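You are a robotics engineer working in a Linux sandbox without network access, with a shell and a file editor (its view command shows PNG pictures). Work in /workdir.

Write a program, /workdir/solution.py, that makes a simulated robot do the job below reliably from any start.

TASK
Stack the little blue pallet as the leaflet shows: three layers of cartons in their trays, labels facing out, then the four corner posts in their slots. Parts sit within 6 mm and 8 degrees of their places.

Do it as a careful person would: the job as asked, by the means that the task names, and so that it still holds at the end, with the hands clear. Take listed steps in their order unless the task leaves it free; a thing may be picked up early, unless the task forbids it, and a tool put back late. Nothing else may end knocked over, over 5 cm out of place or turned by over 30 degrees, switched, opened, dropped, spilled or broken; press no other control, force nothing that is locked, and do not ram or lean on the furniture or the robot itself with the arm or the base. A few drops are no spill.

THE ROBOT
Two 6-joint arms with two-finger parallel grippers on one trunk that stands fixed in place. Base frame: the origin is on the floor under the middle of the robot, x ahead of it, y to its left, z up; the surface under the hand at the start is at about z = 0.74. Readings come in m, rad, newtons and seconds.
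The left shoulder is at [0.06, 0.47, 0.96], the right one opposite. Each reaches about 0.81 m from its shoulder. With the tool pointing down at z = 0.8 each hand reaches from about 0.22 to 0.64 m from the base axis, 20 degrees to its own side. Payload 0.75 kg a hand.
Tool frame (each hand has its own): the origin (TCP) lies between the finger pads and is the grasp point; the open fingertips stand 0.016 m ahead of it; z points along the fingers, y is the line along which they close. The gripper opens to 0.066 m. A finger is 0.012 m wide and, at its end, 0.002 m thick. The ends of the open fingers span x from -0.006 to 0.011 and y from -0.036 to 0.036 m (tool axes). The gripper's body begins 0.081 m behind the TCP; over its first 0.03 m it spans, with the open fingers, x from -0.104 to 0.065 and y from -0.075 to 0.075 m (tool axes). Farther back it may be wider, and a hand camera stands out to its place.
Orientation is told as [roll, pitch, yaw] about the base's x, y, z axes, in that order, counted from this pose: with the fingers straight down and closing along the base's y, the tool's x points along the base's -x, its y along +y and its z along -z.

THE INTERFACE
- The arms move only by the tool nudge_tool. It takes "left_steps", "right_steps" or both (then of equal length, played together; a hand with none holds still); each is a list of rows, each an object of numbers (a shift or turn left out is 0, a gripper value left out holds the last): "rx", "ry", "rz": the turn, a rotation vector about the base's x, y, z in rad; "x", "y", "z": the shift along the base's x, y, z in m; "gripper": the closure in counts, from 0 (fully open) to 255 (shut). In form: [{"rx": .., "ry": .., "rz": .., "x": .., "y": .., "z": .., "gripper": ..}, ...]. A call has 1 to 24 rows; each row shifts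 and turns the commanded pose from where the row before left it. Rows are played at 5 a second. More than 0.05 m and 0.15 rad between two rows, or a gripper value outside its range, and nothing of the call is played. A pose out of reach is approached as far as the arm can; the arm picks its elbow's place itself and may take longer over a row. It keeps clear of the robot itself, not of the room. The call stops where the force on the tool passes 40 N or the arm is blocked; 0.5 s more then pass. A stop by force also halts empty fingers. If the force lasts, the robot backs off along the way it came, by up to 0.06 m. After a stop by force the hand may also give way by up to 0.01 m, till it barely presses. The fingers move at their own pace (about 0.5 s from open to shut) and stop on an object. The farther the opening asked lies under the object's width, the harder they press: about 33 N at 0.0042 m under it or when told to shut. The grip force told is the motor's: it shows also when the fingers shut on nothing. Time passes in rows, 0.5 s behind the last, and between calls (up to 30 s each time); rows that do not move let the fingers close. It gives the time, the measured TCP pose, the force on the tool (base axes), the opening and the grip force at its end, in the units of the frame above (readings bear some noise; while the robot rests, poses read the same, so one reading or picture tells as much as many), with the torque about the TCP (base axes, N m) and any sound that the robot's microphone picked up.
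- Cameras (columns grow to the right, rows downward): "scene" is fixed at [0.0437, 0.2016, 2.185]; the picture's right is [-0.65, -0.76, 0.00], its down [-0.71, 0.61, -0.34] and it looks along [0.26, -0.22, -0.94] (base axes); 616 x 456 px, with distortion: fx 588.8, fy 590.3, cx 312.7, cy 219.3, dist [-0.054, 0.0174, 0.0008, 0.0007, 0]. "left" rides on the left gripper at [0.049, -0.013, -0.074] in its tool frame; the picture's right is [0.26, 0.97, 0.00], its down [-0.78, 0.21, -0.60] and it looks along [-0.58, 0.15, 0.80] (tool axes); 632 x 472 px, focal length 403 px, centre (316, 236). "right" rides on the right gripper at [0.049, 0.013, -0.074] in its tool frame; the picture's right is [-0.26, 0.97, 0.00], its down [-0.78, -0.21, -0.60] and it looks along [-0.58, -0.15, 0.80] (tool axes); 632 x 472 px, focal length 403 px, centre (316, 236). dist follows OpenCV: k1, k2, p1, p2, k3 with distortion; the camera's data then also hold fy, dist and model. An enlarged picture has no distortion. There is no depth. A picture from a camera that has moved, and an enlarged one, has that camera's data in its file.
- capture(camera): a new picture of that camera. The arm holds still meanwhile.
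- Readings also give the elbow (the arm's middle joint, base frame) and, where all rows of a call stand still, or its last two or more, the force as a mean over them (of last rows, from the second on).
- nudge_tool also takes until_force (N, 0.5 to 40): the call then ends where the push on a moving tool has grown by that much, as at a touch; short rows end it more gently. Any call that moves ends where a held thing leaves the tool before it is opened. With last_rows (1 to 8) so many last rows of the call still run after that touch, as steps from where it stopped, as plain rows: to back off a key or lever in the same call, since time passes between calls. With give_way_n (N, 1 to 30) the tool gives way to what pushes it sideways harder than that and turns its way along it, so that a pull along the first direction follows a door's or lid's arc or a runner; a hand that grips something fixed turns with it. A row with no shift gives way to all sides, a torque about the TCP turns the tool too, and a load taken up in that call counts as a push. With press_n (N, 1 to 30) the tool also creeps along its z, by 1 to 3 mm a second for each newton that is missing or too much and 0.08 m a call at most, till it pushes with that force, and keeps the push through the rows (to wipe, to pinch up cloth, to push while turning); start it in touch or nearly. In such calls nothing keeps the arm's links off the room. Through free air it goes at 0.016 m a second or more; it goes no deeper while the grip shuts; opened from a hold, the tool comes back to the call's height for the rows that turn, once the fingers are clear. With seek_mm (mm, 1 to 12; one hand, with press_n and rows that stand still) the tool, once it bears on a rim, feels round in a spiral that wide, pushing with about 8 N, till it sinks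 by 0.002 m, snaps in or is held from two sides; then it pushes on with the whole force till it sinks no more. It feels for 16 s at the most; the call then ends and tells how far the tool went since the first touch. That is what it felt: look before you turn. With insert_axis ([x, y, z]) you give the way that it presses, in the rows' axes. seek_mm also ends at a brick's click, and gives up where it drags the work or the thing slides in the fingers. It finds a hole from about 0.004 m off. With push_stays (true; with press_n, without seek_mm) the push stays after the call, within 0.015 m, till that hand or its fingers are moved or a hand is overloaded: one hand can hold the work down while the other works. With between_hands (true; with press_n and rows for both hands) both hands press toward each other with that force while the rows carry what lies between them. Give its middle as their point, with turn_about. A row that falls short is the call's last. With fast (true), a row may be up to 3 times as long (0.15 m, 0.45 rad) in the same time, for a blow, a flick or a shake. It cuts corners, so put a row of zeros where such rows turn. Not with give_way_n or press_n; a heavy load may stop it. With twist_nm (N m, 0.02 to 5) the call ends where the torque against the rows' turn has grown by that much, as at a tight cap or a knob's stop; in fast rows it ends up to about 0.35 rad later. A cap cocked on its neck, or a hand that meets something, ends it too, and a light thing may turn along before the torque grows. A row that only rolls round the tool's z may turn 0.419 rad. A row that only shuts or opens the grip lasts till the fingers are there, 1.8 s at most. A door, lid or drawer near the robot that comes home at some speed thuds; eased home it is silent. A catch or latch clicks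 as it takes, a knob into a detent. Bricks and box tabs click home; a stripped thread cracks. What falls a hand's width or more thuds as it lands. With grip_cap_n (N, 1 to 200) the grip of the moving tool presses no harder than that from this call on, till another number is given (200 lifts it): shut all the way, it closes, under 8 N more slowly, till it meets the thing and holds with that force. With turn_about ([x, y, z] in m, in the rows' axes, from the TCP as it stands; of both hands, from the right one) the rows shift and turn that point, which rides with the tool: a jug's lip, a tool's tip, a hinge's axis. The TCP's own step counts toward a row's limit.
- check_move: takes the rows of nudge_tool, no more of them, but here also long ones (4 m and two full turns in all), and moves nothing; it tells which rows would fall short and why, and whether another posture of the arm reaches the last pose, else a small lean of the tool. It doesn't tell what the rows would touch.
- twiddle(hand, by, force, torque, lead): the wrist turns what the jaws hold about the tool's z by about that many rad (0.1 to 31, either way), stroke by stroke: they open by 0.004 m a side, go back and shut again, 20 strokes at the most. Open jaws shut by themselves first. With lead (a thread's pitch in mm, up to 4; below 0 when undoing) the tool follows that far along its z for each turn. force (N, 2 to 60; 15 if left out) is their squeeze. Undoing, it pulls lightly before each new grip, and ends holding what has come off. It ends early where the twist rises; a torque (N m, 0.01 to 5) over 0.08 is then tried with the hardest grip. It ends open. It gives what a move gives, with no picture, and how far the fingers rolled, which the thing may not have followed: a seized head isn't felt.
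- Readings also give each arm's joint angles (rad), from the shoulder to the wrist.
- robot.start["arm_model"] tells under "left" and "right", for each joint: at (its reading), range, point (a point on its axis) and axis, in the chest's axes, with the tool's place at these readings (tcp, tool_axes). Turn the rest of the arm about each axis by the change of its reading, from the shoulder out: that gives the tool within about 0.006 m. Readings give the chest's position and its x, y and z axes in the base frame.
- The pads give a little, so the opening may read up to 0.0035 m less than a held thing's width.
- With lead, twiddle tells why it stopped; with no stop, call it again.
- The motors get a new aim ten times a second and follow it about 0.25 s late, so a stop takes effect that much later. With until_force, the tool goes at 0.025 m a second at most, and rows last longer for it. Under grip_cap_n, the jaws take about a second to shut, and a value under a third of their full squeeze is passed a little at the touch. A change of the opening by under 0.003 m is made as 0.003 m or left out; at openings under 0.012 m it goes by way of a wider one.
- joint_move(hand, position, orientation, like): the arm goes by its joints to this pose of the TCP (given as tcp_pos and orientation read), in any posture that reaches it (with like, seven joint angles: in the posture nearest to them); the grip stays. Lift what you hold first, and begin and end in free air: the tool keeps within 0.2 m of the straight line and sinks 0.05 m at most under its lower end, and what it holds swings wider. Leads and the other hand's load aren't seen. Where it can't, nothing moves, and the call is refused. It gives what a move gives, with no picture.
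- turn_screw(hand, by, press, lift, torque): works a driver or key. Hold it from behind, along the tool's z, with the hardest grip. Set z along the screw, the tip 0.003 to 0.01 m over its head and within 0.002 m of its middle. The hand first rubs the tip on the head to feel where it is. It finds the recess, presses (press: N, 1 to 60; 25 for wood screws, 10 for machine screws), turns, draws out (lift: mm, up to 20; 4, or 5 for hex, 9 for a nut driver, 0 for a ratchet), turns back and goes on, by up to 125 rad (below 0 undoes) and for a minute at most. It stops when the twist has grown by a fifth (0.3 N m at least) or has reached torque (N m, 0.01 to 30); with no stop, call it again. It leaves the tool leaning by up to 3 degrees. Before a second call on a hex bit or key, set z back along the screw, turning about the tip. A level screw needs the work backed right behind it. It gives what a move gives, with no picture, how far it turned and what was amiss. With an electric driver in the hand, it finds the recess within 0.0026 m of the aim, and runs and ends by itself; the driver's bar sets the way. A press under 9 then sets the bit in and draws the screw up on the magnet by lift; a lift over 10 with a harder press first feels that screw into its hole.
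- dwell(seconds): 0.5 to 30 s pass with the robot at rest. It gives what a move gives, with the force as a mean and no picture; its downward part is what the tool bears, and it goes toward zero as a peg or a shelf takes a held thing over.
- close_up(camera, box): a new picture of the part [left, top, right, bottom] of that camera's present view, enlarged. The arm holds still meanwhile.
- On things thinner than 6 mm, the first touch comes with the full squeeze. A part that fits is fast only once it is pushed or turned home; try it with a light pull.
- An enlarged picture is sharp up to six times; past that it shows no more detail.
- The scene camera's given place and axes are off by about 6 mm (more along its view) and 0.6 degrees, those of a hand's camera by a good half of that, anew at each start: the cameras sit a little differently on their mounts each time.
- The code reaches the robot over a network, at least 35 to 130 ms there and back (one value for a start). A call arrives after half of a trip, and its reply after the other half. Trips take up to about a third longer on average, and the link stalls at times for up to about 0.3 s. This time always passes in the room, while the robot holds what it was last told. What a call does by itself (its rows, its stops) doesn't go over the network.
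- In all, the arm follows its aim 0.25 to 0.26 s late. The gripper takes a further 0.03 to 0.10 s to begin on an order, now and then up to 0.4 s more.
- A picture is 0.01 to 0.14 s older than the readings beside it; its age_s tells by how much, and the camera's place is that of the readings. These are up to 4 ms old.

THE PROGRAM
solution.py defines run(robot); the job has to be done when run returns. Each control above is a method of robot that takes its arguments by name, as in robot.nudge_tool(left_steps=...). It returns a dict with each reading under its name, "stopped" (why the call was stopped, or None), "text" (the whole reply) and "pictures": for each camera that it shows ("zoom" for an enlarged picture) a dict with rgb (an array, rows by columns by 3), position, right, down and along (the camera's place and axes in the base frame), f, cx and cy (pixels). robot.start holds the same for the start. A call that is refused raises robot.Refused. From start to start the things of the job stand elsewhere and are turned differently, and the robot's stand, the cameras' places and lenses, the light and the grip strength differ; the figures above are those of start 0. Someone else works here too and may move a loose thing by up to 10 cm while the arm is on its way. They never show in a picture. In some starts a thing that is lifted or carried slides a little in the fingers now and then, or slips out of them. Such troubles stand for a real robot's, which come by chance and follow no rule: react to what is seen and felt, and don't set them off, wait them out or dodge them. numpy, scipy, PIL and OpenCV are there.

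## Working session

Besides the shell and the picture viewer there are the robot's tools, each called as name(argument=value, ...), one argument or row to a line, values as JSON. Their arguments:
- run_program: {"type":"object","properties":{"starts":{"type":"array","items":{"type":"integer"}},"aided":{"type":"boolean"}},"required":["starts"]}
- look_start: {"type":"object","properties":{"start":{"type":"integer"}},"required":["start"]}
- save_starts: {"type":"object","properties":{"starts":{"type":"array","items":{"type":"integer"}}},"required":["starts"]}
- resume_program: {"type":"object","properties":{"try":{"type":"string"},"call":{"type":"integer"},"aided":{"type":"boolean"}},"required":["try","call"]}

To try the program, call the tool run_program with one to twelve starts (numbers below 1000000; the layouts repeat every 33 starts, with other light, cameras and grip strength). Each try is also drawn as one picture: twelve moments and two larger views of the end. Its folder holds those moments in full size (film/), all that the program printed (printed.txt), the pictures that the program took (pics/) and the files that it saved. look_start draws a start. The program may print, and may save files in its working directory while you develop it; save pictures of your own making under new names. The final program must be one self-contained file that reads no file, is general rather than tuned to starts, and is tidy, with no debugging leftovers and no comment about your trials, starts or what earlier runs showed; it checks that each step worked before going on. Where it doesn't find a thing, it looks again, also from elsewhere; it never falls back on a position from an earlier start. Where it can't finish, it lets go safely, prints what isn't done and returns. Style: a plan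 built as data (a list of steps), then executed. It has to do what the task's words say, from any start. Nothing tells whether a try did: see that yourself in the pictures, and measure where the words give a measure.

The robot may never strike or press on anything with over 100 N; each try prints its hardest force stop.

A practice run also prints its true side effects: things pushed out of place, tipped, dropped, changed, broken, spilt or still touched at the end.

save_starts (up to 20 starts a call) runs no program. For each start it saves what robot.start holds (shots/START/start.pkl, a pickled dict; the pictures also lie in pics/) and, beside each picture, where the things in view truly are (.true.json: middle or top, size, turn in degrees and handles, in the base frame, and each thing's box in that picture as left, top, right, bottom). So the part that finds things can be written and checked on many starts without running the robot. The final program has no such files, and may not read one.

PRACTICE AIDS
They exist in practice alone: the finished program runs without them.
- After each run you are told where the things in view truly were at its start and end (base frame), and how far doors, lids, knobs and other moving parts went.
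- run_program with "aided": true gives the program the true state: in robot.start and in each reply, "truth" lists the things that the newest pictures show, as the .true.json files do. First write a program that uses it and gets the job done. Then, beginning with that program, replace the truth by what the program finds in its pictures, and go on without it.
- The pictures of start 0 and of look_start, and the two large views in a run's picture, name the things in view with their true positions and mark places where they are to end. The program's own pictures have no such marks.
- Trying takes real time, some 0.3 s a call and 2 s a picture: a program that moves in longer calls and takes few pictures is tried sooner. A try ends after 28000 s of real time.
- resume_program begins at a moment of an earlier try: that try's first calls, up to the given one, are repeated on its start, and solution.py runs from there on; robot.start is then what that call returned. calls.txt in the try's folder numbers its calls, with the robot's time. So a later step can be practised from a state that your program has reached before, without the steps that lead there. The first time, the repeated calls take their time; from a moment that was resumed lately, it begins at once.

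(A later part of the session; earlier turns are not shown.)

```bash
cd /workdir; wc -l src/*; cat src/01_geometry.py src/02_shapes.py src/03_belief.py
```

```text
   196 src/01_geometry.py
   209 src/02_shapes.py
   127 src/03_belief.py
   282 src/04_vision.py
    85 src/04z_finder.py
   181 src/05_arm.py
   426 src/06_cell.py
   348 src/07_planner.py
   282 src/08_skills.py
   236 src/09_job.py
  2372 total
"""Stack the model pallet: three trays of four cartons each, then the four corner posts.

One running estimate holds the joint offsets of both arms, the mounts of the cameras and the pose
of every part. Each picture corrects it by matching the edges of known shapes, and every move is
planned and checked against it. The job itself is a list of steps, built in `make_plan`.
"""
import contextlib
import functools
import itertools
from collections import namedtuple

import cv2
import numpy as np
from scipy.linalg import eigh
from scipy.ndimage import gaussian_filter, maximum_filter
from scipy.spatial.transform import Rotation

MM = 0.001
DEG = np.pi / 180
QUARTER = np.pi / 2
X, Y, Z = range(3)
TABLE = 0.74
MAT = ((0.26, 0.93), (-0.60, 0.60))
RANDOM = np.random.default_rng(0)


class Setback(Exception):
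    """A step went wrong in a way that another attempt may put right."""


class GiveUp(Exception):
    """The job cannot be finished."""


# ---------------------------------------------------------------- frames (4 x 4, or stacks of them)

inverse = np.linalg.inv
norm = np.linalg.norm


def turn(axis, angle):
    angle = np.asarray(angle, float)
    frame = np.zeros(angle.shape + (4, 4)) + np.eye(4)
    i, j = (axis + 1) % 3, (axis + 2) % 3
    frame[..., i, i] = frame[..., j, j] = np.cos(angle)
    frame[..., j, i] = np.sin(angle)
    frame[..., i, j] = -np.sin(angle)
    return frame


def shift(x=0.0, y=0.0, z=0.0):
    frame = np.zeros(np.broadcast(x, y, z).shape + (4, 4)) + np.eye(4)
    frame[..., 0, 3], frame[..., 1, 3], frame[..., 2, 3] = x, y, z
    return frame


def compose(rotation, position):
    frame = shift(*np.transpose(position))
    frame[..., :3, :3] = rotation
    return frame


def displace(twist):
    return compose(Rotation.from_rotvec(twist[..., 3:]).as_matrix(), twist[..., :3])


def twist_of(frame):
    return np.r_[frame[:3, 3], Rotation.from_matrix(frame[:3, :3]).as_rotvec()]


def adjoint(frame):
    """Turns a twist in the frame's own axes into one about the origin of its parent."""
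    rotation = frame[:3, :3]
    lever = np.cross(frame[:3, 3], rotation.T).T
    return np.block([[rotation, lever], [np.zeros((3, 3)), rotation]])


def carry(frame, points):
    return points @ np.swapaxes(frame[..., :3, :3], -1, -2) + frame[..., None, :3, 3]


def heading(frame):
    return np.arctan2(frame[1, 0] - frame[0, 1], frame[0, 0] + frame[1, 1])


def lean(frame):
    return np.arccos(np.clip(frame[..., 2, 2], -1, 1))


def upright(x, y, yaw, z=TABLE):
    return shift(x, y, z) @ turn(Z, yaw)


def raised(frame, height):
    return shift(z=height) @ frame


def flattened(frame):
    return upright(frame[0, 3], frame[1, 3], heading(frame))


def levelled(frame, model):
    """A frame given the height and the attitude of a model, keeping its place and heading."""
    return compose((turn(Z, heading(frame @ inverse(model))) @ model)[:3, :3], np.r_[frame[:2, 3], model[Z, 3]])


def apart(a, b):
    """Distance between two frames, seen from above."""
    return norm(a[..., :2, 3] - b[..., :2, 3], axis=-1)


def wrap(angle, period=2 * np.pi):
    return (angle + period / 2) % period - period / 2


def grid(*axes):
    return np.array(list(itertools.product(*axes)), float)


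def between(a, b, count):
    """Frames along the straight way from a to b, without a itself."""
    spin = twist_of(inverse(a) @ b)
    return np.array([a @ displace(spin * k / count) for k in range(1, count + 1)])


# ---------------------------------------------------------------- the arms

DOWN = np.diag([-1.0, 1.0, -1.0, 1.0])
HANDS = {"left": -1, "right": 1}
SHOULDERS = {"left": shift(0.06, 0.47, 0.96), "right": shift(0.06, -0.47, 0.96)}
JOINTS = ((Z, shift()), (Y, shift()), (Y, shift(0.05955, 0, 0.3)), (Z, shift(z=0.3)), (Y, shift()), (Z, shift()))
HAND_LENGTH = 0.1998
UPPER_ARM, ELBOW_BEND, FOREARM = np.hypot(0.05955, 0.3), np.arctan2(0.05955, 0.3), 0.3
JOINT_LOW = np.array([-1.9, -1.6, 0.3, -2.2, 0.2, -2.95])
JOINT_HIGH = np.array([1.9, 1.18, 2.7, 2.2, 2.1, 2.95])
REACH, FULL_STRETCH = 0.594, 0.604
FINGERTIP = np.array([6.0, 0.0, 15.5]) * MM
WIDE_OPEN = 66 * MM


def link_frames(hand, joints, shoulder=None):
    """The frame after each joint, then that of the tool."""
    frames = [SHOULDERS[hand] if shoulder is None else shoulder]
    for i, (axis, link) in enumerate(JOINTS):
        frames.append(frames[-1] @ link @ turn(axis, joints[..., i] * (HANDS[hand] if axis == Z else 1)))
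    return frames[1:] + [frames[-1] @ shift(z=HAND_LENGTH)]


def tool_pose(hand, joints):
    return link_frames(hand, joints)[-1]


def solve_joints(hand, tool):
    """Joint angles with the elbow up, and how far the wrist then is from the shoulder."""
    sign = HANDS[hand]
    wrist = tool[..., :3, 3] - HAND_LENGTH * tool[..., :3, 2] - SHOULDERS[hand][:3, 3]
    span = norm(wrist, axis=-1)
    bend = np.arccos(np.clip((span ** 2 - UPPER_ARM ** 2 - FOREARM ** 2) / (2 * UPPER_ARM * FOREARM), -1, 1))
    waist = np.arctan2(wrist[..., 1], wrist[..., 0])
    shoulder = (np.arctan2(norm(wrist[..., :2], axis=-1), wrist[..., 2]) - ELBOW_BEND
                - np.arctan2(FOREARM * np.sin(bend), UPPER_ARM + FOREARM * np.cos(bend)))
    elbow = bend + ELBOW_BEND
    rest = turn(Y, -shoulder - elbow) @ turn(Z, -waist) @ tool
    joints = [sign * waist, shoulder, elbow, sign * np.arctan2(rest[..., 1, 2], rest[..., 0, 2]),
              np.arccos(np.clip(rest[..., 2, 2], -1, 1)), sign * np.arctan2(rest[..., 2, 1], -rest[..., 2, 0])]
    return np.stack(joints, -1), span


def fingers_at(point, yaw, tilt=0.0, skew=0.0):
    """The tool with its fingertips at a point: tilt is about the closing line, skew across it."""
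    return shift(*point) @ turn(Z, yaw) @ turn(X, skew) @ turn(Y, -tilt) @ DOWN @ shift(*-FINGERTIP)


def camera_mount(hand):
    sign = HANDS[hand]
    axes = np.array([[-0.2561 * sign, 0.9666, 0], [-0.7757, -0.2055 * sign, -0.5967],
                     [-0.5768, -0.1528 * sign, 0.8025]]).T
    return compose(Rotation.from_matrix(axes).as_matrix(), (0.0486, 0.013 * sign, -0.0736))


def finger_points(opening, z=(15.5, 9, 2, -5, -13, -22, -35, -44, -58, -75), across=2):
    """Points on the faces of both fingers, as an array (finger, point, xyz) in the tool frame."""
    stations = [-75, -55, -44, -35, 15.5]
    xs = np.interp(z, stations, [-28, -28, -25, -21, 1]), np.interp(z, stations, [27, 28, 29, 19, 11])
    ys = np.interp(z, stations, [5, 5, 4.5, 4, 0]), np.interp(z, stations, [26, 26, 24, 22, 2])
    finger = np.vstack([np.c_[x, y, z] for x in np.linspace(*xs, across) for y in ys]) * MM + [0, opening / 2, 0]
    return np.array([finger, finger * [1, -1, 1]])


def hand_balls(hand):
    """Balls (xyz, radius) that cover the gripper's body and its cameras, in the tool frame."""
    rail = grid((-14, 14), np.linspace(-64, 64, 7), (-95,), (18,))
    housing = grid((-8,), (0,), (-125, -160, -200), (42,))
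    block = grid((-70, -98), (-10, 10), (-105, -128), (21,))
    camera = [(52, 13 * HANDS[hand], -85, 18), (32, 8 * HANDS[hand], -100, 16)]
    return np.vstack([rail, housing, block, camera]) * MM


# ---------------------------------------------------------------- the parts (mm, origin under the middle)

PAINTS = {"mat": (125, 155, 130), "blue": (80, 125, 190), "hole": (25, 30, 35), "board": (225, 215, 200),
          "brown": (205, 155, 95), "yellow": (225, 190, 75), "tape": (245, 240, 235), "wood": (165, 115, 65)}
LOG_PAINTS = {name: np.log(np.array(rgb) + 12.0) for name, rgb in PAINTS.items()}
DECK, TRAY_FLOOR, CARTON_HEIGHT, POST_LENGTH, SLOT_FLOOR, RACK_FLOOR = 30.0, 3.0, 40.0, 170.0, 8.0, 6.0


class Shape:
    """Painted boxes, the edges to look for, and probes: groups of points whose colour gives it away."""

    def __init__(self, symmetry, mount=shift()):
        self.symmetry, self.mount = symmetry, mount
        self.low, self.high, self.paint = np.zeros((0, 3)), np.zeros((0, 3)), np.zeros((0, 3))
        self.solid, self.edges, self.probes = np.zeros(0, bool), np.zeros((0, 2, 3)), []

    def box(self, corner, opposite, paint, edges="all", solid=True):
        low, high = np.minimum(corner, opposite) * MM, np.maximum(corner, opposite) * MM
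        self.low, self.high = np.vstack([self.low, low]), np.vstack([self.high, high])
        self.paint, self.solid = np.vstack([self.paint, LOG_PAINTS[paint]]), np.append(self.solid, solid)
        for a, b in itertools.combinations(grid(*zip(low, high)), 2):
            if np.count_nonzero(a != b) == 1 and (edges == "all" or edges == "top" and a[Z] == high[Z]):
                self.edges = np.concatenate([self.edges, carry(self.mount, np.array([a, b]))[None]])

    def probe(self, colour, points, copies=1, present=True):
        for k in range(copies):
            frame = turn(Z, 2 * np.pi * k / copies) @ self.mount
            self.probes.append((colour, present, carry(frame, points * MM)))

    def outline(self, spacing=0.02):
        """Points along the edges of the solid boxes."""
        points = []
        for low, high in zip(self.low[self.solid], self.high[self.solid]):
            axes = [np.linspace(a, b, int(np.ceil((b - a) / spacing)) + 1) for a, b in zip(low, high)]
            points += [p for p in grid(*axes) if np.count_nonzero((p == low) | (p == high)) >= 2]
        return carry(self.mount, np.array(points))

    def corners(self):
        return carry(self.mount, grid(*zip(self.low.min(0), self.high.max(0))))


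def pallet_shape():
    shape = Shape(4)
    shape.box((-84, -84, 0), (84, 84, DECK), "blue", "top")
    holes = [((x - 3, 10), (x + 3, 44)) for x in (12, 26, 40)]
    holes += [((53.4, 72.4), (76.6, 76.6)), ((72.4, 53.4), (76.6, 76.6))]
    for (a, b), mirror in itertools.product(holes, grid((-1, 1), (-1, 1))):
        shape.box((*a * mirror, DECK - 1), (*b * mirror, DECK + 0.02), "hole", "top", solid=False)
    shape.probe("blue", grid(np.linspace(-76, 76, 7), (80,), (DECK,)), copies=4)
    shape.probe("blue", grid(np.linspace(-76, 76, 7), (99,), (DECK / 2,)), copies=4, present=False)
    return shape


def tray_shape():
    shape = Shape(4)
    shape.box((-70.5, -70.5, 0), (70.5, 70.5, TRAY_FLOOR), "board", None)
    for side in (-1, 1):
        shape.box((-70.5, 68 * side, 0), (70.5, 70.5 * side, 14), "board")
        shape.box((68 * side, -70.5, 0), (70.5 * side, 70.5, 14), "board")
    lowest_inside = (shape.edges[:, :, Z].max(1) == 0) & (np.abs(shape.edges[:, :, :2]).max(1).min(1) < 70 * MM)
    shape.edges = shape.edges[~lowest_inside]
    shape.probe("white", grid((10, 40, 64), (25, 64), (8,)), copies=4)
    shape.probe("white", grid(np.linspace(-64, 64, 7), (81,), (7,)), copies=4, present=False)
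    return shape


def carton_shape(colour):
    shape = Shape(2)
    shape.box((-41.9, -21.55, 0.1), (41.9, 21.55, CARTON_HEIGHT - 0.1), colour)
    for face, tab in ((0, 12), (CARTON_HEIGHT, CARTON_HEIGHT - 12)):
        shape.box((-42.3, -7.5, tab), (42.3, 7.5, face), "tape", solid=False)
    shape.probe("white", grid((8, 18, 28, 38), (-3, 3), (CARTON_HEIGHT,)), copies=2)
    for side in (-15, 15):
        shape.probe(colour, grid((8, 18, 28, 38), (side,), (CARTON_HEIGHT,)), copies=2)
    return shape


def post_shape():
    """The origin is at the foot's rounded outer corner; the legs run along -x and -y."""
    shape = Shape(1)
    shape.box((-22, -3, 0), (-1.5, 0, POST_LENGTH), "wood")
    shape.box((-3, -22, 0), (0, -1.5, POST_LENGTH), "wood")
    return shape


def rack_shape():
    shape = Shape(4)
    shape.box((-50, -50, 0), (50, 50, 27.5), "wood")
    shape.probe("brown", grid((0, 22, 45), (10, 45), (27.5,)), copies=4)
    shape.probe("card", np.vstack([grid((31,), (40,), (70, 110, 160)), grid((40,), (31,), (70, 110, 160))]), 4)
    ring = grid(np.linspace(-45, 45, 4), (-62, 62), (14,))
    shape.probe("brown", np.vstack([ring, ring[:, [1, 0, 2]]]), present=False)
    return shape


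def leaflet_shape():
    """The origin is under the middle of the lower edge; the sheet leans back along +x."""
    shape = Shape(1, turn(Y, 30 * DEG))
    shape.box((0, -210, 2), (3, 210, 299), "board")
    shape.edges = shape.edges[shape.edges[:, :, Z].min(1) < 0.1]
    for side in (-1, 1):
        for present, margin in ((True, -7), (False, 12)):
            shape.probe("white", grid((0,), side * np.linspace(20, 200, 6), (2 - margin,)), present=present)
            shape.probe("white", grid((0,), (side * (210 + margin),), np.linspace(15, 120, 5)), present=present)
    return shape


def tower_shape():
    """The room that the finished stack takes up."""
    shape = Shape(4)
    shape.box((-77, -77, 0), (77, 77, SLOT_FLOOR + POST_LENGTH), "wood")
    return shape


def furniture_shape():
    """The table and the platform that carries the arms, in the base frame."""
    shape = Shape(1)
    shape.box((-1500, -2000, 0), (2500, 2000, TABLE / MM), "mat", None)
    shape.box((-500, -620, 0), (195, 620, 850), "hole", None)
    return shape


TOWER, FURNITURE = tower_shape(), furniture_shape()
SHAPES = {"pallet": pallet_shape(), "tray": tray_shape(), "brown": carton_shape("brown"),
          "yellow": carton_shape("yellow"), "post": post_shape(), "rack": rack_shape(), "leaflet": leaflet_shape()}
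OUTLINES = {kind: shape.outline() for kind, shape in SHAPES.items()}
CARTONS = ("brown", "yellow")
INVENTORY = {"pallet": 1, "leaflet": 1, "rack": 1, "tray": 3, "yellow": 4, "brown": 8}


def stances(kind, *ranks):
    """The ways of resting on the table, given as turns and grouped by how many moves it takes to stand upright."""
    return [[raised(frame, -carry(frame, OUTLINES[kind])[:, Z].min()) for frame in rank] for rank in [[shift()], *ranks]]


STANCES = {"tray": stances("tray"),
           "post": stances("post", turn(Y, QUARTER) @ turn(Z, np.array([0, -90, 135]) * DEG)),
           **dict.fromkeys(CARTONS, stances("brown", turn(Y, [QUARTER, -QUARTER]), turn(X, np.arange(1, 4) * QUARTER)))}
TURNED_OVER = {kind: shift(z=SHAPES[kind].high[:, Z].max()) @ turn(Z, QUARTER * (kind == "post")) @ turn(X, np.pi)
               for kind in STANCES}


def stance_of(kind, pose, tolerance=2.5 * MM):
    """The rank of a pose's stance, and the pose laid flat in it. What is askew or on top of something ranks last."""
    for rank, group in enumerate(STANCES.get(kind, [])):
        for flat in (levelled(pose, raised(stance, TABLE)) for stance in group):
            gaps = carry(flat - pose, OUTLINES[kind])[:, Z]
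            if np.sqrt(np.mean(gaps ** 2)) < tolerance and lean(flat @ inverse(pose)) < 15 * DEG:
                return rank, flat
    return len(STANCES.get(kind, [])), pose


def is_taken(shape, pose, scene):
    """Whether a thing of the same form is already known to be at a pose."""
    middle = np.r_[shape.corners().mean(0), 1]
    return any(np.array_equal(other.high, shape.high) and norm((there - pose) @ middle) < 0.012 for other, there in scene)


def cast(origin, rays, scene):
    """Depth and expected log colour of what the rays meet in a scene of (shape, pose) pairs."""
    depth = np.where(rays[:, Z] < -1e-6, (TABLE - 1e-4 - origin[Z]) / np.minimum(rays[:, Z], -1e-6), 9.0)
    colour = np.tile(LOG_PAINTS["mat"], (len(rays), 1))
    for shape, pose in scene:
        pose = pose @ shape.mount
        start, along = (origin - pose[:3, 3]) @ pose[:3, :3], rays @ pose[:3, :3] + 1e-12
        bounds = (shape.low.min(0) - start) / along, (shape.high.max(0) - start) / along
        near = np.nonzero(np.minimum(*bounds).max(1) < np.maximum(*bounds).min(1))[0]
        if len(near) == 0:
            continue
        slabs = (shape.low - start) / along[near, None], (shape.high - start) / along[near, None]
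        entries = np.minimum(*slabs)
        entry = entries.max(2)
        entry[(entry >= np.maximum(*slabs).min(2)) | (entry <= 0)] = np.inf
        box, rows = entry.argmin(1), np.arange(len(near))
        axis = entries[rows, box].argmax(1)
        facing_up = np.clip(-np.sign(along[near, axis]) * pose[Z, axis], 0, 1)
        hit = entry[rows, box] < depth[near]
        depth[near[hit]] = entry[rows, box][hit]
        colour[near[hit]] = (shape.paint[box] + 0.45 * (facing_up[:, None] - 1))[hit]
    return depth, colour


class Obstacles:
    """The solid boxes of a scene, for measuring clearances."""

    def __init__(self, scene, furniture=True):
        frames, halves = [], []
        for shape, pose in [(FURNITURE, shift())] * furniture + list(scene):
            for low, high in zip(shape.low[shape.solid], shape.high[shape.solid]):
                frames.append(pose @ shape.mount @ shift(*(low + high) / 2))
                halves.append((high - low) / 2)
        self.frames, self.halves = np.reshape(frames, (-1, 4, 4)), np.reshape(halves, (-1, 3))

    def clearance(self, points, radii=0.0, limit=0.05):
        """Least distance from each set of balls (..., ball, xyz) to any box, up to a limit."""
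        columns, radii = points.reshape(-1, 3).T.copy(), np.broadcast_to(radii, points.shape[:-1]).ravel()
        least = np.full(len(radii), limit)
        extents = (np.abs(self.frames[:, :3, :3]) @ self.halves[..., None]) + limit + radii.max(initial=0)
        for frame, half, extent in zip(self.frames, self.halves, extents):
            near = np.nonzero(np.abs(columns[X] - frame[X, 3]) < extent[X])[0]
            for axis in (Y, Z):
                near = near[np.abs(columns[axis, near] - frame[axis, 3]) < extent[axis]]
            if len(near):
                beyond = np.abs(frame[:3, :3].T @ (columns[:, near] - frame[:3, 3:])) - half[:, None]
                distance = norm(np.maximum(beyond, 0), axis=0) + np.minimum(beyond.max(0), 0)
                least[near] = np.minimum(least[near], distance - radii[near])
        return least.reshape(points.shape[:-1]).min(-1)


# ---------------------------------------------------------------- the estimate

SURE = 1.0


def doubt(across, up, tip, yaw):
    """Standard deviations of a pose, from mm and degrees."""
    return np.array([across * MM, across * MM, up * MM, tip * DEG, tip * DEG, yaw * DEG])


class Belief:
    """An iterated Kalman filter over poses, six numbers to a node."""

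    def __init__(self):
        self.nodes, self.covariance = [], np.zeros((0, 0))

    def add(self, node):
        self.nodes.append(node)
        self.covariance = np.pad(self.covariance, (0, 6))
        return slice(len(self.covariance) - 6, len(self.covariance))

    def sensitivity(self, camera, body):
        """How the body seems to move, in its own axes, with each number of the estimate."""
        return adjoint(inverse(body.pose())) @ (body.jacobian() - camera.jacobian())

    def spread(self, camera, body):
        sensitivity = self.sensitivity(camera, body)
        return sensitivity @ self.covariance @ sensitivity.T

    def update(self, camera, body, seen, information, pull):
        """Takes in a body's pose in the camera frame, with the weight and pull of the edges there."""
        total = np.zeros(len(self.covariance))
        for _ in range(3):
            sensitivity = self.sensitivity(camera, body)
            miss = twist_of(inverse(body.pose()) @ camera.pose() @ seen) + sensitivity @ total
            shared = self.covariance @ sensitivity.T
            gain = shared @ inverse(np.eye(6) + information @ sensitivity @ shared)
            step = gain @ (information @ miss + pull) - total
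            total += step
            for node in self.nodes:
                node.correct(step[node.slot])
        self.covariance -= gain @ information @ shared.T
        self.covariance = (self.covariance + self.covariance.T) / 2


class Node:
    """An uncertain pose, given in the frame of its parent (None: the base frame)."""

    def __init__(self, belief, parent, local, deviation):
        self.belief, self.slot = belief, belief.add(self)
        self.attach(parent, local, deviation)

    def attach(self, parent, local, deviation):
        self.parent, self.local = parent, local
        self.belief.covariance[self.slot, :] = self.belief.covariance[:, self.slot] = 0
        self.loosen(deviation)

    def loosen(self, deviation, pivot=shift()):
        root = adjoint(pivot) * deviation
        self.belief.covariance[self.slot, self.slot] += root @ root.T

    def pose(self):
        return self.local if self.parent is None else self.parent.pose() @ self.local

    def own_twists(self):
        return adjoint(self.pose())

    def jacobian(self):
        jacobian = np.zeros((6, len(self.belief.covariance))) if self.parent is None else self.parent.jacobian()
        jacobian[:, self.slot] = self.own_twists()
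        return jacobian

    def correct(self, step):
        if step.any():
            self.local = self.local @ displace(step)


class Body(Node):
    """A part. For a carton, `colour` is the evidence that it is of its kind, `label` that its label is on
    the +y side rather than -y, and `upside` that its top is on the +z side."""

    def __init__(self, belief, kind, parent, local, deviation):
        super().__init__(belief, parent, local, deviation)
        self.kind, self.colour, self.label, self.upside = kind, 0.0, 0.0, np.inf
        self.lost, self.strayed, self.searches, self.misses = False, False, 0, 0

    def loosen(self, deviation, pivot=None):
        """Without a pivot, the deviations are along and about the axes of the base."""
        super().loosen(deviation, compose(self.pose()[:3, :3].T, np.zeros(3)) if pivot is None else pivot)

    @property
    def shape(self):
        return SHAPES[self.kind]

    def in_hand(self):
        return self.parent is not None and not isinstance(self.parent, Body)

    def is_read(self):
        return self.kind not in CARTONS or min(self.colour, abs(self.label), self.upside) >= SURE

    def stance(self):
        """0 unless the body has fallen; the higher, the more it takes to right it."""
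        return stance_of(self.kind, self.pose())[0] if self.parent is None else 0

    def turn_over(self):
        """Takes the other end of a loose post or carton for its top."""
        self.attach(None, self.pose() @ TURNED_OVER[self.kind], doubt(2, 0.5, 0.5, 2))
        self.label, self.upside = -self.label, -self.upside

    def centre(self):
        return carry(self.pose(), self.shape.corners()).mean(0)

    def column(self):
        """The body, the one that it rests on, and so on downward."""
        return [self] + (self.parent.column() if isinstance(self.parent, Body) else [])

    def seat(self):
        """The pose in the frame of the lowest body of its column."""
        return inverse(self.column()[-1].pose()) @ self.pose()

    def nearest_twin(self, pose):
        """Of the poses that look like this one, that which is turned least from the body's own."""
        period = 2 * np.pi / self.shape.symmetry
        twist = heading(inverse(self.pose()) @ pose)
        return pose @ turn(Z, wrap(twist, period) - twist)
```

```bash
cd /workdir; cat src/04_vision.py src/04z_finder.py
```

```text
# ---------------------------------------------------------------- pictures

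OPPONENT = np.array([[1 / 3, 1 / 3, 1 / 3], [2.0, -2.0, 0.0], [1.2, 1.2, -2.4]])
CHROMA = np.array([[1.0, -1.0, 0.0], [0.5, 0.5, -1.0], [1 / 3, 1 / 3, 1 / 3]])
BARE_CARD = np.vstack([grid(np.linspace(-34, 34, 6), (-15, 15), (0, CARTON_HEIGHT)),
                       grid((-32, 32), (-21.6, 21.6), (10, 20, 30))]) * MM
Samples = namedtuple("Samples", "points tangents contrast strength weight length")
Match = namedtuple("Match", "pose information pull share support length surprise")


def camera_pose(picture):
    axes = np.array([picture["right"], picture["down"], picture["along"]]).T
    return compose(Rotation.from_matrix(axes).as_matrix(), picture["position"])


def best_twist(tables, spread):
    """The twist within a spread that lays most edge points on edges, by the cross-entropy method."""
    score, travel = map(np.vstack, zip(*tables))
    reach, rows = score.shape[1] // 2, np.arange(len(score))
    best, root, prior = np.zeros(6), np.linalg.cholesky(spread) * 1.2, inverse(spread)
    for _ in range(3 + 2 * len(tables)):
        twists = best + np.vstack([np.zeros(6), RANDOM.standard_normal((60 * reach + 200, 6)) @ root.T])
        columns = np.clip(np.rint(twists @ travel.T).astype(int) + reach, 0, 2 * reach)
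        merit = 80 * score[rows, columns].sum(1) - 0.5 * (twists @ prior * twists).sum(1)
        elite = twists[np.argsort(-merit)[:25]]
        best, root = elite[0], np.linalg.cholesky(0.7 * np.cov(elite.T) + 1e-4 * spread)
    return best


class View:
    """One undistorted picture, taken by a camera that is a node of the estimate."""

    def __init__(self, picture, camera):
        self.camera, self.rgb = camera, np.asarray(picture["rgb"])
        self.focal, self.middle = picture["f"], np.array([picture["cx"], picture["cy"]]) - 0.5
        self.size = np.array(self.rgb.shape[1::-1])
        self.light = cv2.GaussianBlur((self.rgb.astype(np.float32) + 12) ** 2, (0, 0), 0.6)
        self.hidden = np.zeros(self.rgb.shape[:2], np.uint8)
        self.tints = self.colours = None

    def freeze(self):
        """Keeps the camera's pose as it is known now, so that the picture still serves when the arm has moved."""
        self.camera = Node(Belief(), None, self.camera.pose(), np.zeros(6))

    def project(self, points):
        local = carry(inverse(self.camera.pose()), points)
        return self.middle + self.focal * local[..., :2] / np.maximum(local[..., 2:], 1e-3), local[..., 2]

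    def rays(self, pixels):
        return np.c_[(pixels - self.middle) / self.focal, np.ones(len(pixels))] @ self.camera.pose()[:3, :3].T

    def lookup(self, image, pixels):
        index = np.clip(np.rint(pixels), 0, self.size - 1).astype(int)
        return image[index[..., 1], index[..., 0]]

    def shows(self, pixels):
        inside = ((pixels > 3) & (pixels < self.size - 4)).all(-1)
        return inside & (self.lookup(self.hidden, pixels) == 0)

    def frames(self, body):
        pixels, depth = self.project(carry(body.pose(), OUTLINES[body.kind]))
        return np.mean(self.shows(pixels) & (depth > 0)) > 0.1

    def in_sight(self, points, scene):
        pixels, depth = self.project(points)
        met = cast(self.camera.pose()[:3, 3], self.rays(pixels), scene)[0]
        return self.shows(pixels) & (met > depth - 3 * MM)

    def hide_hull(self, points, margin):
        pixels, depth = self.project(points)
        hull = cv2.convexHull(np.clip(pixels[depth > 0.004], -9000, 9000).astype(np.int32))
        cv2.fillConvexPoly(self.hidden, hull, 1)
        cv2.polylines(self.hidden, [hull], True, 1, 2 * margin)

    def hide_balls(self, points, radii):
        for pixel, depth, radius in zip(*self.project(points), radii):
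            if depth > 0.05 and np.abs(pixel).max() < 5000:
                cv2.circle(self.hidden, (int(pixel[0]), int(pixel[1])), int(self.focal * radius / depth), 1, -1)

    # Edges

    def edge_samples(self, shape, pose, others):
        """Points on those edges of a shape that should show, with the contrast expected across them."""
        ends = self.project(carry(pose, shape.edges.reshape(-1, 3)))[0].reshape(-1, 2, 2)
        lengths = np.minimum(norm(ends[:, 1] - ends[:, 0], axis=1), 600)
        counts = (lengths / max(6.0, lengths.sum() / 600)).astype(int)
        if counts.sum() < 8:
            return None
        edge = np.repeat(np.arange(len(counts)), counts)
        part = (np.arange(len(edge)) - (np.cumsum(counts) - counts)[edge] + 0.5) / counts[edge]
        span = shape.edges[edge, 1] - shape.edges[edge, 0]
        points, tangents = shape.edges[edge, 0] + part[:, None] * span, span / norm(span, axis=1, keepdims=True)
        pixels, normals, _, depth = self.linearise(points, tangents, pose)
        rays = self.rays(np.vstack([pixels + aside * normals for aside in (0.3, -0.3, 0.03, -0.03)]))
        met, colour = cast(self.camera.pose()[:3, 3], rays, others + [(shape, pose)])
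        contrast = np.subtract(*np.split(colour @ OPPONENT.T, 4)[:2])
        strength = norm(contrast, axis=1)
        keep = (self.shows(pixels) & (depth > 0.02) & (strength > 0.15)
                & (np.abs(np.minimum(*np.split(met, 4)[2:]) - depth) < MM + 0.006 * depth))
        if keep.sum() < 8:
            return None
        bias = 0.3 ** 2 + (0.25 * MM * self.focal / depth[keep]) ** 2
        weight = 1 / (0.4 ** 2 + bias * np.bincount(edge[keep])[edge[keep]] / 2)
        return Samples(points[keep], tangents[keep], contrast[keep] / strength[keep, None], strength[keep],
                       weight, (norm(span, axis=1) / counts[edge])[keep])

    def linearise(self, points, tangents, pose):
        """Pixels and normals of edge points, and their travel along the normal for a twist of the body."""
        relative = inverse(self.camera.pose()) @ pose
        local, along = carry(relative, points), tangents @ relative[:3, :3].T
        depth = np.maximum(local[:, 2:], 1e-3)
        slope = local[:, :2] / depth
        direction = along[:, :2] - slope * along[:, 2:]
        normals = direction[:, ::-1] * [1, -1] / (norm(direction, axis=1, keepdims=True) + 1e-9)
        push = (np.c_[normals, -(normals * slope).sum(1)] * self.focal / depth) @ relative[:3, :3]
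        return self.middle + self.focal * slope, normals, np.c_[push, np.cross(points, push)], local[:, 2]

    def gradients(self, samples, pixels, normals, reach, step):
        """The expected kind of contrast at offsets from -reach to reach across each edge point."""
        offsets = np.arange(-reach - 1, reach + 1.01, step)
        line = pixels[:, None] + offsets[None, :, None] * normals[:, None]
        light = 0
        for aside in (-1.5, 0, 1.5):
            at = (line + aside * normals[:, None, ::-1] * [-1, 1]).astype(np.float32)
            light = light + cv2.remap(self.light, at, None, cv2.INTER_LINEAR, borderMode=cv2.BORDER_REPLICATE)
        light = light / light.mean(1, keepdims=True) if step < 1 else np.log(light)
        gap = round(2 / step)
        return np.einsum("ntc,nc->nt", light[:, gap:] - light[:, :-gap], samples.contrast @ OPPONENT) / 2

    def edge_scores(self, samples, pose, reach):
        """How well each offset suits each edge point, and the point's travel for a twist of the body."""
        pixels, normals, travel, _ = self.linearise(samples.points, samples.tangents, pose)
        slope = self.gradients(samples, pixels, normals, reach, 1)
        score = np.clip(slope / (np.abs(slope) + 0.15 * samples.strength[:, None] + 0.03), 0, 1).astype(np.float32)
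        slack = 1 + 2 * (reach // 25)
        score = cv2.GaussianBlur(cv2.dilate(score, np.ones((1, slack))), (0, 1), 0.6 + reach / 30)
        score *= (np.sqrt(samples.weight) / np.sqrt(samples.weight).sum())[:, None]
        return score, travel

    def match(self, shape, expected, spread, others, guess=None, max_reach=60):
        """Fits a shape near its expected pose or, within the same spread, near a rough guess."""
        pose, scope = expected, spread
        if guess is not None:
            sight = carry(inverse(guess), self.camera.pose()[None, :3, 3])[0]
            weight = np.diag([1, 1, 1, 0, 0, (5 * MM / (6 * DEG)) ** 2]) / (5 * MM) ** 2
            weight[:3, :3] -= np.outer(sight, sight) / (norm(sight) * 5 * MM) ** 2
            scope = inverse(inverse(spread) + weight)
            away = twist_of(inverse(guess) @ expected)
            pose = guess @ displace(away - scope @ weight @ away)
        for _ in range(3):
            samples = self.edge_samples(shape, pose, others)
            if samples is None:
                return None
            travel = self.linearise(samples.points, samples.tangents, pose)[2]
            reach = int(3 * np.sqrt(np.percentile((travel @ scope * travel).sum(1), 90)))
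            if reach > 1.5 * max_reach:
                return None
            if reach <= 3:
                break
            pose = pose @ displace(best_twist([self.edge_scores(samples, pose, min(reach, max_reach))], scope))
            scope = inverse(inverse(scope) + travel.T @ travel / len(travel) / (reach / 14) ** 2)
        match = self.refine(shape, pose, expected, inverse(spread), samples, others)
        return None if is_taken(shape, match.pose, others) else match

    def refine(self, shape, pose, expected, prior, samples, others):
        for reach in (4, 3, 2.5):
            if reach == 3:
                samples = self.edge_samples(shape, pose, others) or samples
            pixels, normals, travel, depth = self.linearise(samples.points, samples.tangents, pose)
            slope = self.gradients(samples, pixels, normals, reach, 0.5)
            peak, rows = np.clip(slope.argmax(1), 1, slope.shape[1] - 2), np.arange(len(slope))
            before, top, after = (slope[rows, peak + k] for k in (-1, 0, 1))
            fraction = np.clip(0.5 * (before - after) / np.minimum(before - 2 * top + after, -1e-6), -1, 1)
            offset = (peak + fraction) / 2 - reach
            found = (top > 0.04 + 0.05 * samples.strength) & (np.abs(offset) < reach - 0.5)
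            slack = np.hypot(0.6, 0.25 * MM * self.focal / depth)
            away, step = twist_of(inverse(expected) @ pose), np.zeros(6)
            for _ in range(5):
                weighted = travel.T * (found * samples.weight / (1 + ((offset - travel @ step) / slack) ** 2))
                step = np.linalg.solve(weighted @ travel + prior, weighted @ offset - prior @ away)
            pose = pose @ displace(step)
        rest = offset - travel @ step
        agree = found & (np.abs(rest) < 2 * slack)
        floor = np.diag(doubt(1, 1, 1, 1) ** -2)
        held, possible = ((travel.T * samples.weight * chosen) @ travel + floor for chosen in (agree, 1))
        share = (np.sqrt(samples.weight) * agree).sum() / np.sqrt(samples.weight).sum()
        return Match(pose, weighted @ travel, weighted @ rest, share, eigh(held, possible, eigvals_only=True)[0],
                     samples.length.sum(), (away + step) @ prior @ (away + step))

    # Colours

    def mat_tint(self):
        """The commonest colour where the mat should be, as red-green, yellow-blue and brightness."""
        pixels = self.project(grid(np.arange(0.28, 0.7, 0.006), np.arange(-0.55, 0.55, 0.006), (TABLE,)))[0]
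        light = self.lookup(self.light, pixels[self.shows(pixels)])
        tints = np.log(light[light.max(1) > 60 ** 2]) / 2 @ CHROMA.T
        tints = tints[np.abs(tints[:, 1] - np.median(tints[:, 1])) < 0.15]
        return np.median(tints[tints[:, 0] < np.percentile(tints[:, 0], 10) + 0.08], axis=0)

    def classify(self, mat):
        self.tints = np.log(self.light) / 2 @ CHROMA.T - mat
        red, yellow, bright = np.moveaxis(self.tints, -1, 0)
        glare = self.rgb.min(2) > 225
        card = (yellow > 0.23) & (red > 0.15) & ~glare
        lemon = yellow - red / 2 > 0.41
        self.colours = {"white": glare | (red > 0.1) & (np.abs(yellow - 0.02) < 0.2) & (bright > -0.45),
                        "card": card, "brown": card & ~lemon, "yellow": card & lemon,
                        "blue": (yellow < -0.28) & (red < 0.1),
                        "mat": (np.abs(red) < 0.07) & (np.abs(yellow) < 0.15) & ~glare}

    def vacancy(self, shape, pose, others):
        """The share of a shape's image that shows the bare mat instead."""
        corners = np.clip(self.project(carry(pose, shape.corners()))[0], 0, self.size)
        pixels = grid(*np.linspace(corners.min(0), corners.max(0), 18).T)
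        eye, rays = self.camera.pose()[:3, 3], self.rays(pixels)
        own = self.shows(pixels) & (cast(eye, rays, [(shape, pose)])[0] < cast(eye, rays, others)[0])
        return np.count_nonzero(self.lookup(self.colours["mat"], pixels[own])) / (own.sum() + 20)

    def probe_scores(self, probes, poses):
        shares, seen = [], 0
        for colour, present, points in probes:
            pixels = self.project(carry(poses, points))[0]
            shown = self.shows(pixels)
            hits = shown & (self.lookup(self.colours[colour], pixels) == present)
            shares.append((hits.sum(1) + 0.3) / (shown.sum(1) + 0.5))
            seen = seen + shown.mean(1) / len(probes)
        return np.where(seen > 0.6, 0.7 * np.mean(shares, 0) + 0.3 * np.min(shares, 0), 0)

    def detect(self, kind, area=MAT, least=0.68):
        """Rough poses of everything on the table that has the colours of this kind, best first."""
        shape = SHAPES[kind]
        pitch = 4 * MM if kind in CARTONS else 6 * MM
        places = grid(*(np.arange(low, high, pitch) for low, high in area), (TABLE,))
        colour, _, points = shape.probes[0]
        hub = np.array([0, 0, points[:, Z].mean()])
        crowd = cv2.blur(self.colours[colour].astype(np.float32), (9, 9))
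        ring = hub + carry(turn(Z, np.arange(4) * QUARTER), (points.mean(0) - hub)[None])[:, 0] * (kind == "pallet")
        pixels = self.project(places[:, None] + ring)[0]
        places = places[(self.shows(pixels) & (self.lookup(crowd, pixels) > 0.2)).sum(1) >= 2]
        yaws = np.arange(-21, 22, 3) if kind == "leaflet" else np.arange(0, 360 / shape.symmetry, 7.5)
        found = []
        for yaw in yaws * DEG:
            poses = upright(places[:, X], places[:, Y], yaw)
            poses = poses[self.probe_scores(shape.probes[:1] + shape.probes[-1:], poses) > 0.3]
            found += [pair for pair in zip(self.probe_scores(shape.probes, poses), poses) if pair[0] > least]
        chosen = []
        for _, pose in sorted(found, key=lambda pair: -pair[0]):
            if all(apart(pose, other) > 0.04 for other in chosen):
                chosen.append(pose)
        return chosen

    def colour_evidence(self, kind, pose, scene):
        """Positive if a carton shows the colour of its kind rather than the other one; the nearer, the surer."""
        points = carry(pose, BARE_CARD)
        pixels = self.project(points[self.in_sight(points, scene)])[0]
        own, card = (np.count_nonzero(self.lookup(self.colours[colour], pixels)) for colour in (kind, "card"))
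        return (2 * own - card) / 12 * min(MM * self.focal / norm((pose - self.camera.pose())[:3, 3]), 1) ** 2

    def label_evidence(self, pose, scene):
        """Two numbers for a carton: the first is positive if the label shows on its +y side or is missing from
        its -y side, the second if the label's blue bar is on its +z side."""
        eye = carry(inverse(pose), self.camera.pose()[None, :3, 3])[0] - [0, 0, 20 * MM]
        side = np.sign(eye[Y])
        facing = (abs(eye[Y]) - 22 * MM) / norm(eye)
        height = facing * 24 * MM * self.focal / norm(eye)

        def yellowness(along, up):
            points = carry(pose, grid(along, (22 * side,), up) * MM)
            shown = self.in_sight(points, scene)
            return np.median(self.lookup(self.tints[..., 1], self.project(points[shown])[0])) if shown.mean() > 0.3 else np.nan

        if facing < 0.2 or height < 5:
            return 0.0, 0.0
        label, weight = np.linspace(-15, 15, 7), min(height / 10, 2.0)
        middle, flank = (yellowness(along, (13, 18, 23, 28)) for along in (label, (-35, -31, -27, 27, 31, 35)))
        if flank > 0.25 and middle / flank < 0.55:
            rows = np.array([[yellowness(label, (20 + way * z,)) for z in (6, 7.5, 9)] for way in (-1, 1)])
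            blueness = np.subtract(*rows.min(1))
            return side * weight, np.sign(blueness) * weight if abs(blueness) > 0.15 and height > 8 else 0.0
        return -side * weight if flank > 0.25 and middle / flank > 0.8 else 0.0, 0.0


# ---------------------------------------------------------------- finding a part in any attitude

VOXEL, VOXELS = 4 * MM, np.array([120, 120, 62])
COLOURS = {"tray": {"white": 1}, "post": {"card": 1}, **{colour: {colour: 1, "white": 0.25} for colour in CARTONS}}
ROLLS = {"tray": turn(Z, np.array([0, -8, 8]) * DEG), "post": turn(Z, np.arange(0, 360, 45) * DEG),
         **dict.fromkeys(CARTONS, turn(X, np.arange(0, 180, 30) * DEG))}


def evidence(view, kind, scene, points):
    """For points in space: 1 where a picture shows a kind's colours that the known scene does not explain,
    -1 where it shows other colours, and about 0 where it cannot tell."""
    eye, coarse = view.camera.pose()[:3, 3], np.mgrid[:view.size[Y]:2, :view.size[X]:2]
    rays = view.rays(coarse[::-1].reshape(2, -1).T)
    met, paint = cast(eye, rays, scene)
    red, yellow, _ = CHROMA @ paint.T
    ground, (low, high) = (eye + met[:, None] * rays)[:, :2], np.transpose(MAT)
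    pale = (red > 0) & (yellow < 0.3) | ((ground < low) | (ground > high)).any(1)
    gain = np.full(coarse.shape[1:], -1.0)
    for colour, weight in COLOURS[kind].items():
        explained = (pale if colour == "white" else yellow > 0.3).reshape(gain.shape)
        shown = view.colours[colour][::2, ::2]
        gain = np.maximum(gain, np.where(shown, weight * (1 - 0.85 * maximum_filter(explained, 3)), -1))
    pixels, depth = view.project(points)
    cells = tuple(np.clip(np.rint(pixels / 2).astype(int)[:, ::-1], 0, np.array(gain.shape) - 1).T)
    visible = view.shows(pixels) & (depth > 0.05) & (depth < met.reshape(gain.shape)[cells] + VOXEL)
    return maximum_filter(gain, 3)[cells] * visible


def rough_poses(views, kind, scene, last):
    """The poses near a part's last one that cover the most evidence of it, by an evolution strategy:
    one for a part that has tumbled and one for a part that has not, the better one first."""
    hub = OUTLINES[kind].mean(0)
    middle = carry(last, hub[None])[0, :2]
    corner = np.r_[middle - VOXEL * VOXELS[:2] / 2, TABLE - 2 * VOXEL]
    voxels = corner + VOXEL * np.indices(VOXELS).reshape(3, -1).T
    heat = np.mean([evidence(view, kind, scene, voxels) for view in views], 0)
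    heat -= 0.5 * (voxels[:, Z] - TABLE) + 2 * norm(voxels[:, :2] - middle, axis=1) ** 2
    heat = gaussian_filter(heat.reshape(VOXELS), 0.7, mode="constant", cval=-3)
    chance = np.maximum(gaussian_filter(heat, 2), 1e-3).ravel() ** 4
    points = RANDOM.permutation(np.vstack([OUTLINES[kind] - hub, 0.6 * (OUTLINES[kind] - hub)]))[:150]
    found = []
    for places, scatter, freedom in ((RANDOM.choice(voxels, 15000, p=chance / chance.sum()), doubt(0, 0, 180, 180), 1),
                                     (RANDOM.uniform(0, 0.17, (15000, 1)) * [0, 0, 1] + np.r_[middle, TABLE],
                                      doubt(25, 0, 4, 8), [0.5, 0.5, 0.5, 0.1, 0.1, 0.2])):
        poses = compose(last[:3, :3], places) @ displace(RANDOM.standard_normal((len(places), 6)) * scatter)
        for size in np.geomspace(1, 0.05, 14):
            cells = np.clip(np.rint((carry(poses, points) - corner) / VOXEL).astype(int), 0, VOXELS - 1)
            merit = heat[tuple(cells.T)].mean(0)
            elite = poses[np.argsort(-merit)[:100]]
            changes = displace(RANDOM.standard_normal((4000, 6)) * size * 4 * vagueness(kind) * freedom)
            poses = np.concatenate([elite, np.repeat(elite, 40, 0) @ changes])
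        found.append((merit.max(), elite[0] @ shift(*-hub)))
    return [pose for merit, pose in sorted(found, key=lambda pair: -pair[0]) if merit > 0.02]


def vagueness(kind):
    """Deviations about a part's middle, each of which moves its outline by a voxel."""
    squares = OUTLINES[kind].var(0)
    return VOXEL * np.r_[np.ones(3), (squares.sum() - squares) ** -0.5]


def traced_pose(views, kind, scene, roughs):
    """Fits a part to the edges in all pictures at once, trying each roll about its axis and favouring poses that
    rest on the table. Returns the share of its edges that the pictures bear out, and the pose."""
    shape, hub, fits = SHAPES[kind], shift(*OUTLINES[kind].mean(0)), [(0, None)]
    spread = adjoint(hub) * vagueness(kind) ** 2 @ adjoint(hub).T

    def agreement(pose):
        matches = filter(None, (view.match(shape, pose, spread / 16, scene) for view in views))
        shares = [match.share for match in matches]
        return sum(shares) / max(len(shares), 2)

    for pose in (rough @ hub @ roll @ inverse(hub) for rough in roughs for roll in ROLLS[kind]):
        pose = pose @ TURNED_OVER[kind] if pose[Z, Z] < 0 else pose
        for reach, size in ((24, 1), (18, 0.6), (12, 0.25)):
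            tables = [view.edge_scores(samples, pose, reach) for view in views
                      if (samples := view.edge_samples(shape, pose, scene)) is not None]
            pose = pose @ displace(best_twist(tables, size ** 2 * spread)) if tables else pose
        rank, flat = stance_of(kind, pose, 6 * MM)
        fits.append((agreement(pose), pose))
        if rank < len(STANCES[kind]):
            fits.append((agreement(flat) + 0.1, flat))
    return max(fits, key=lambda fit: fit[0])
```

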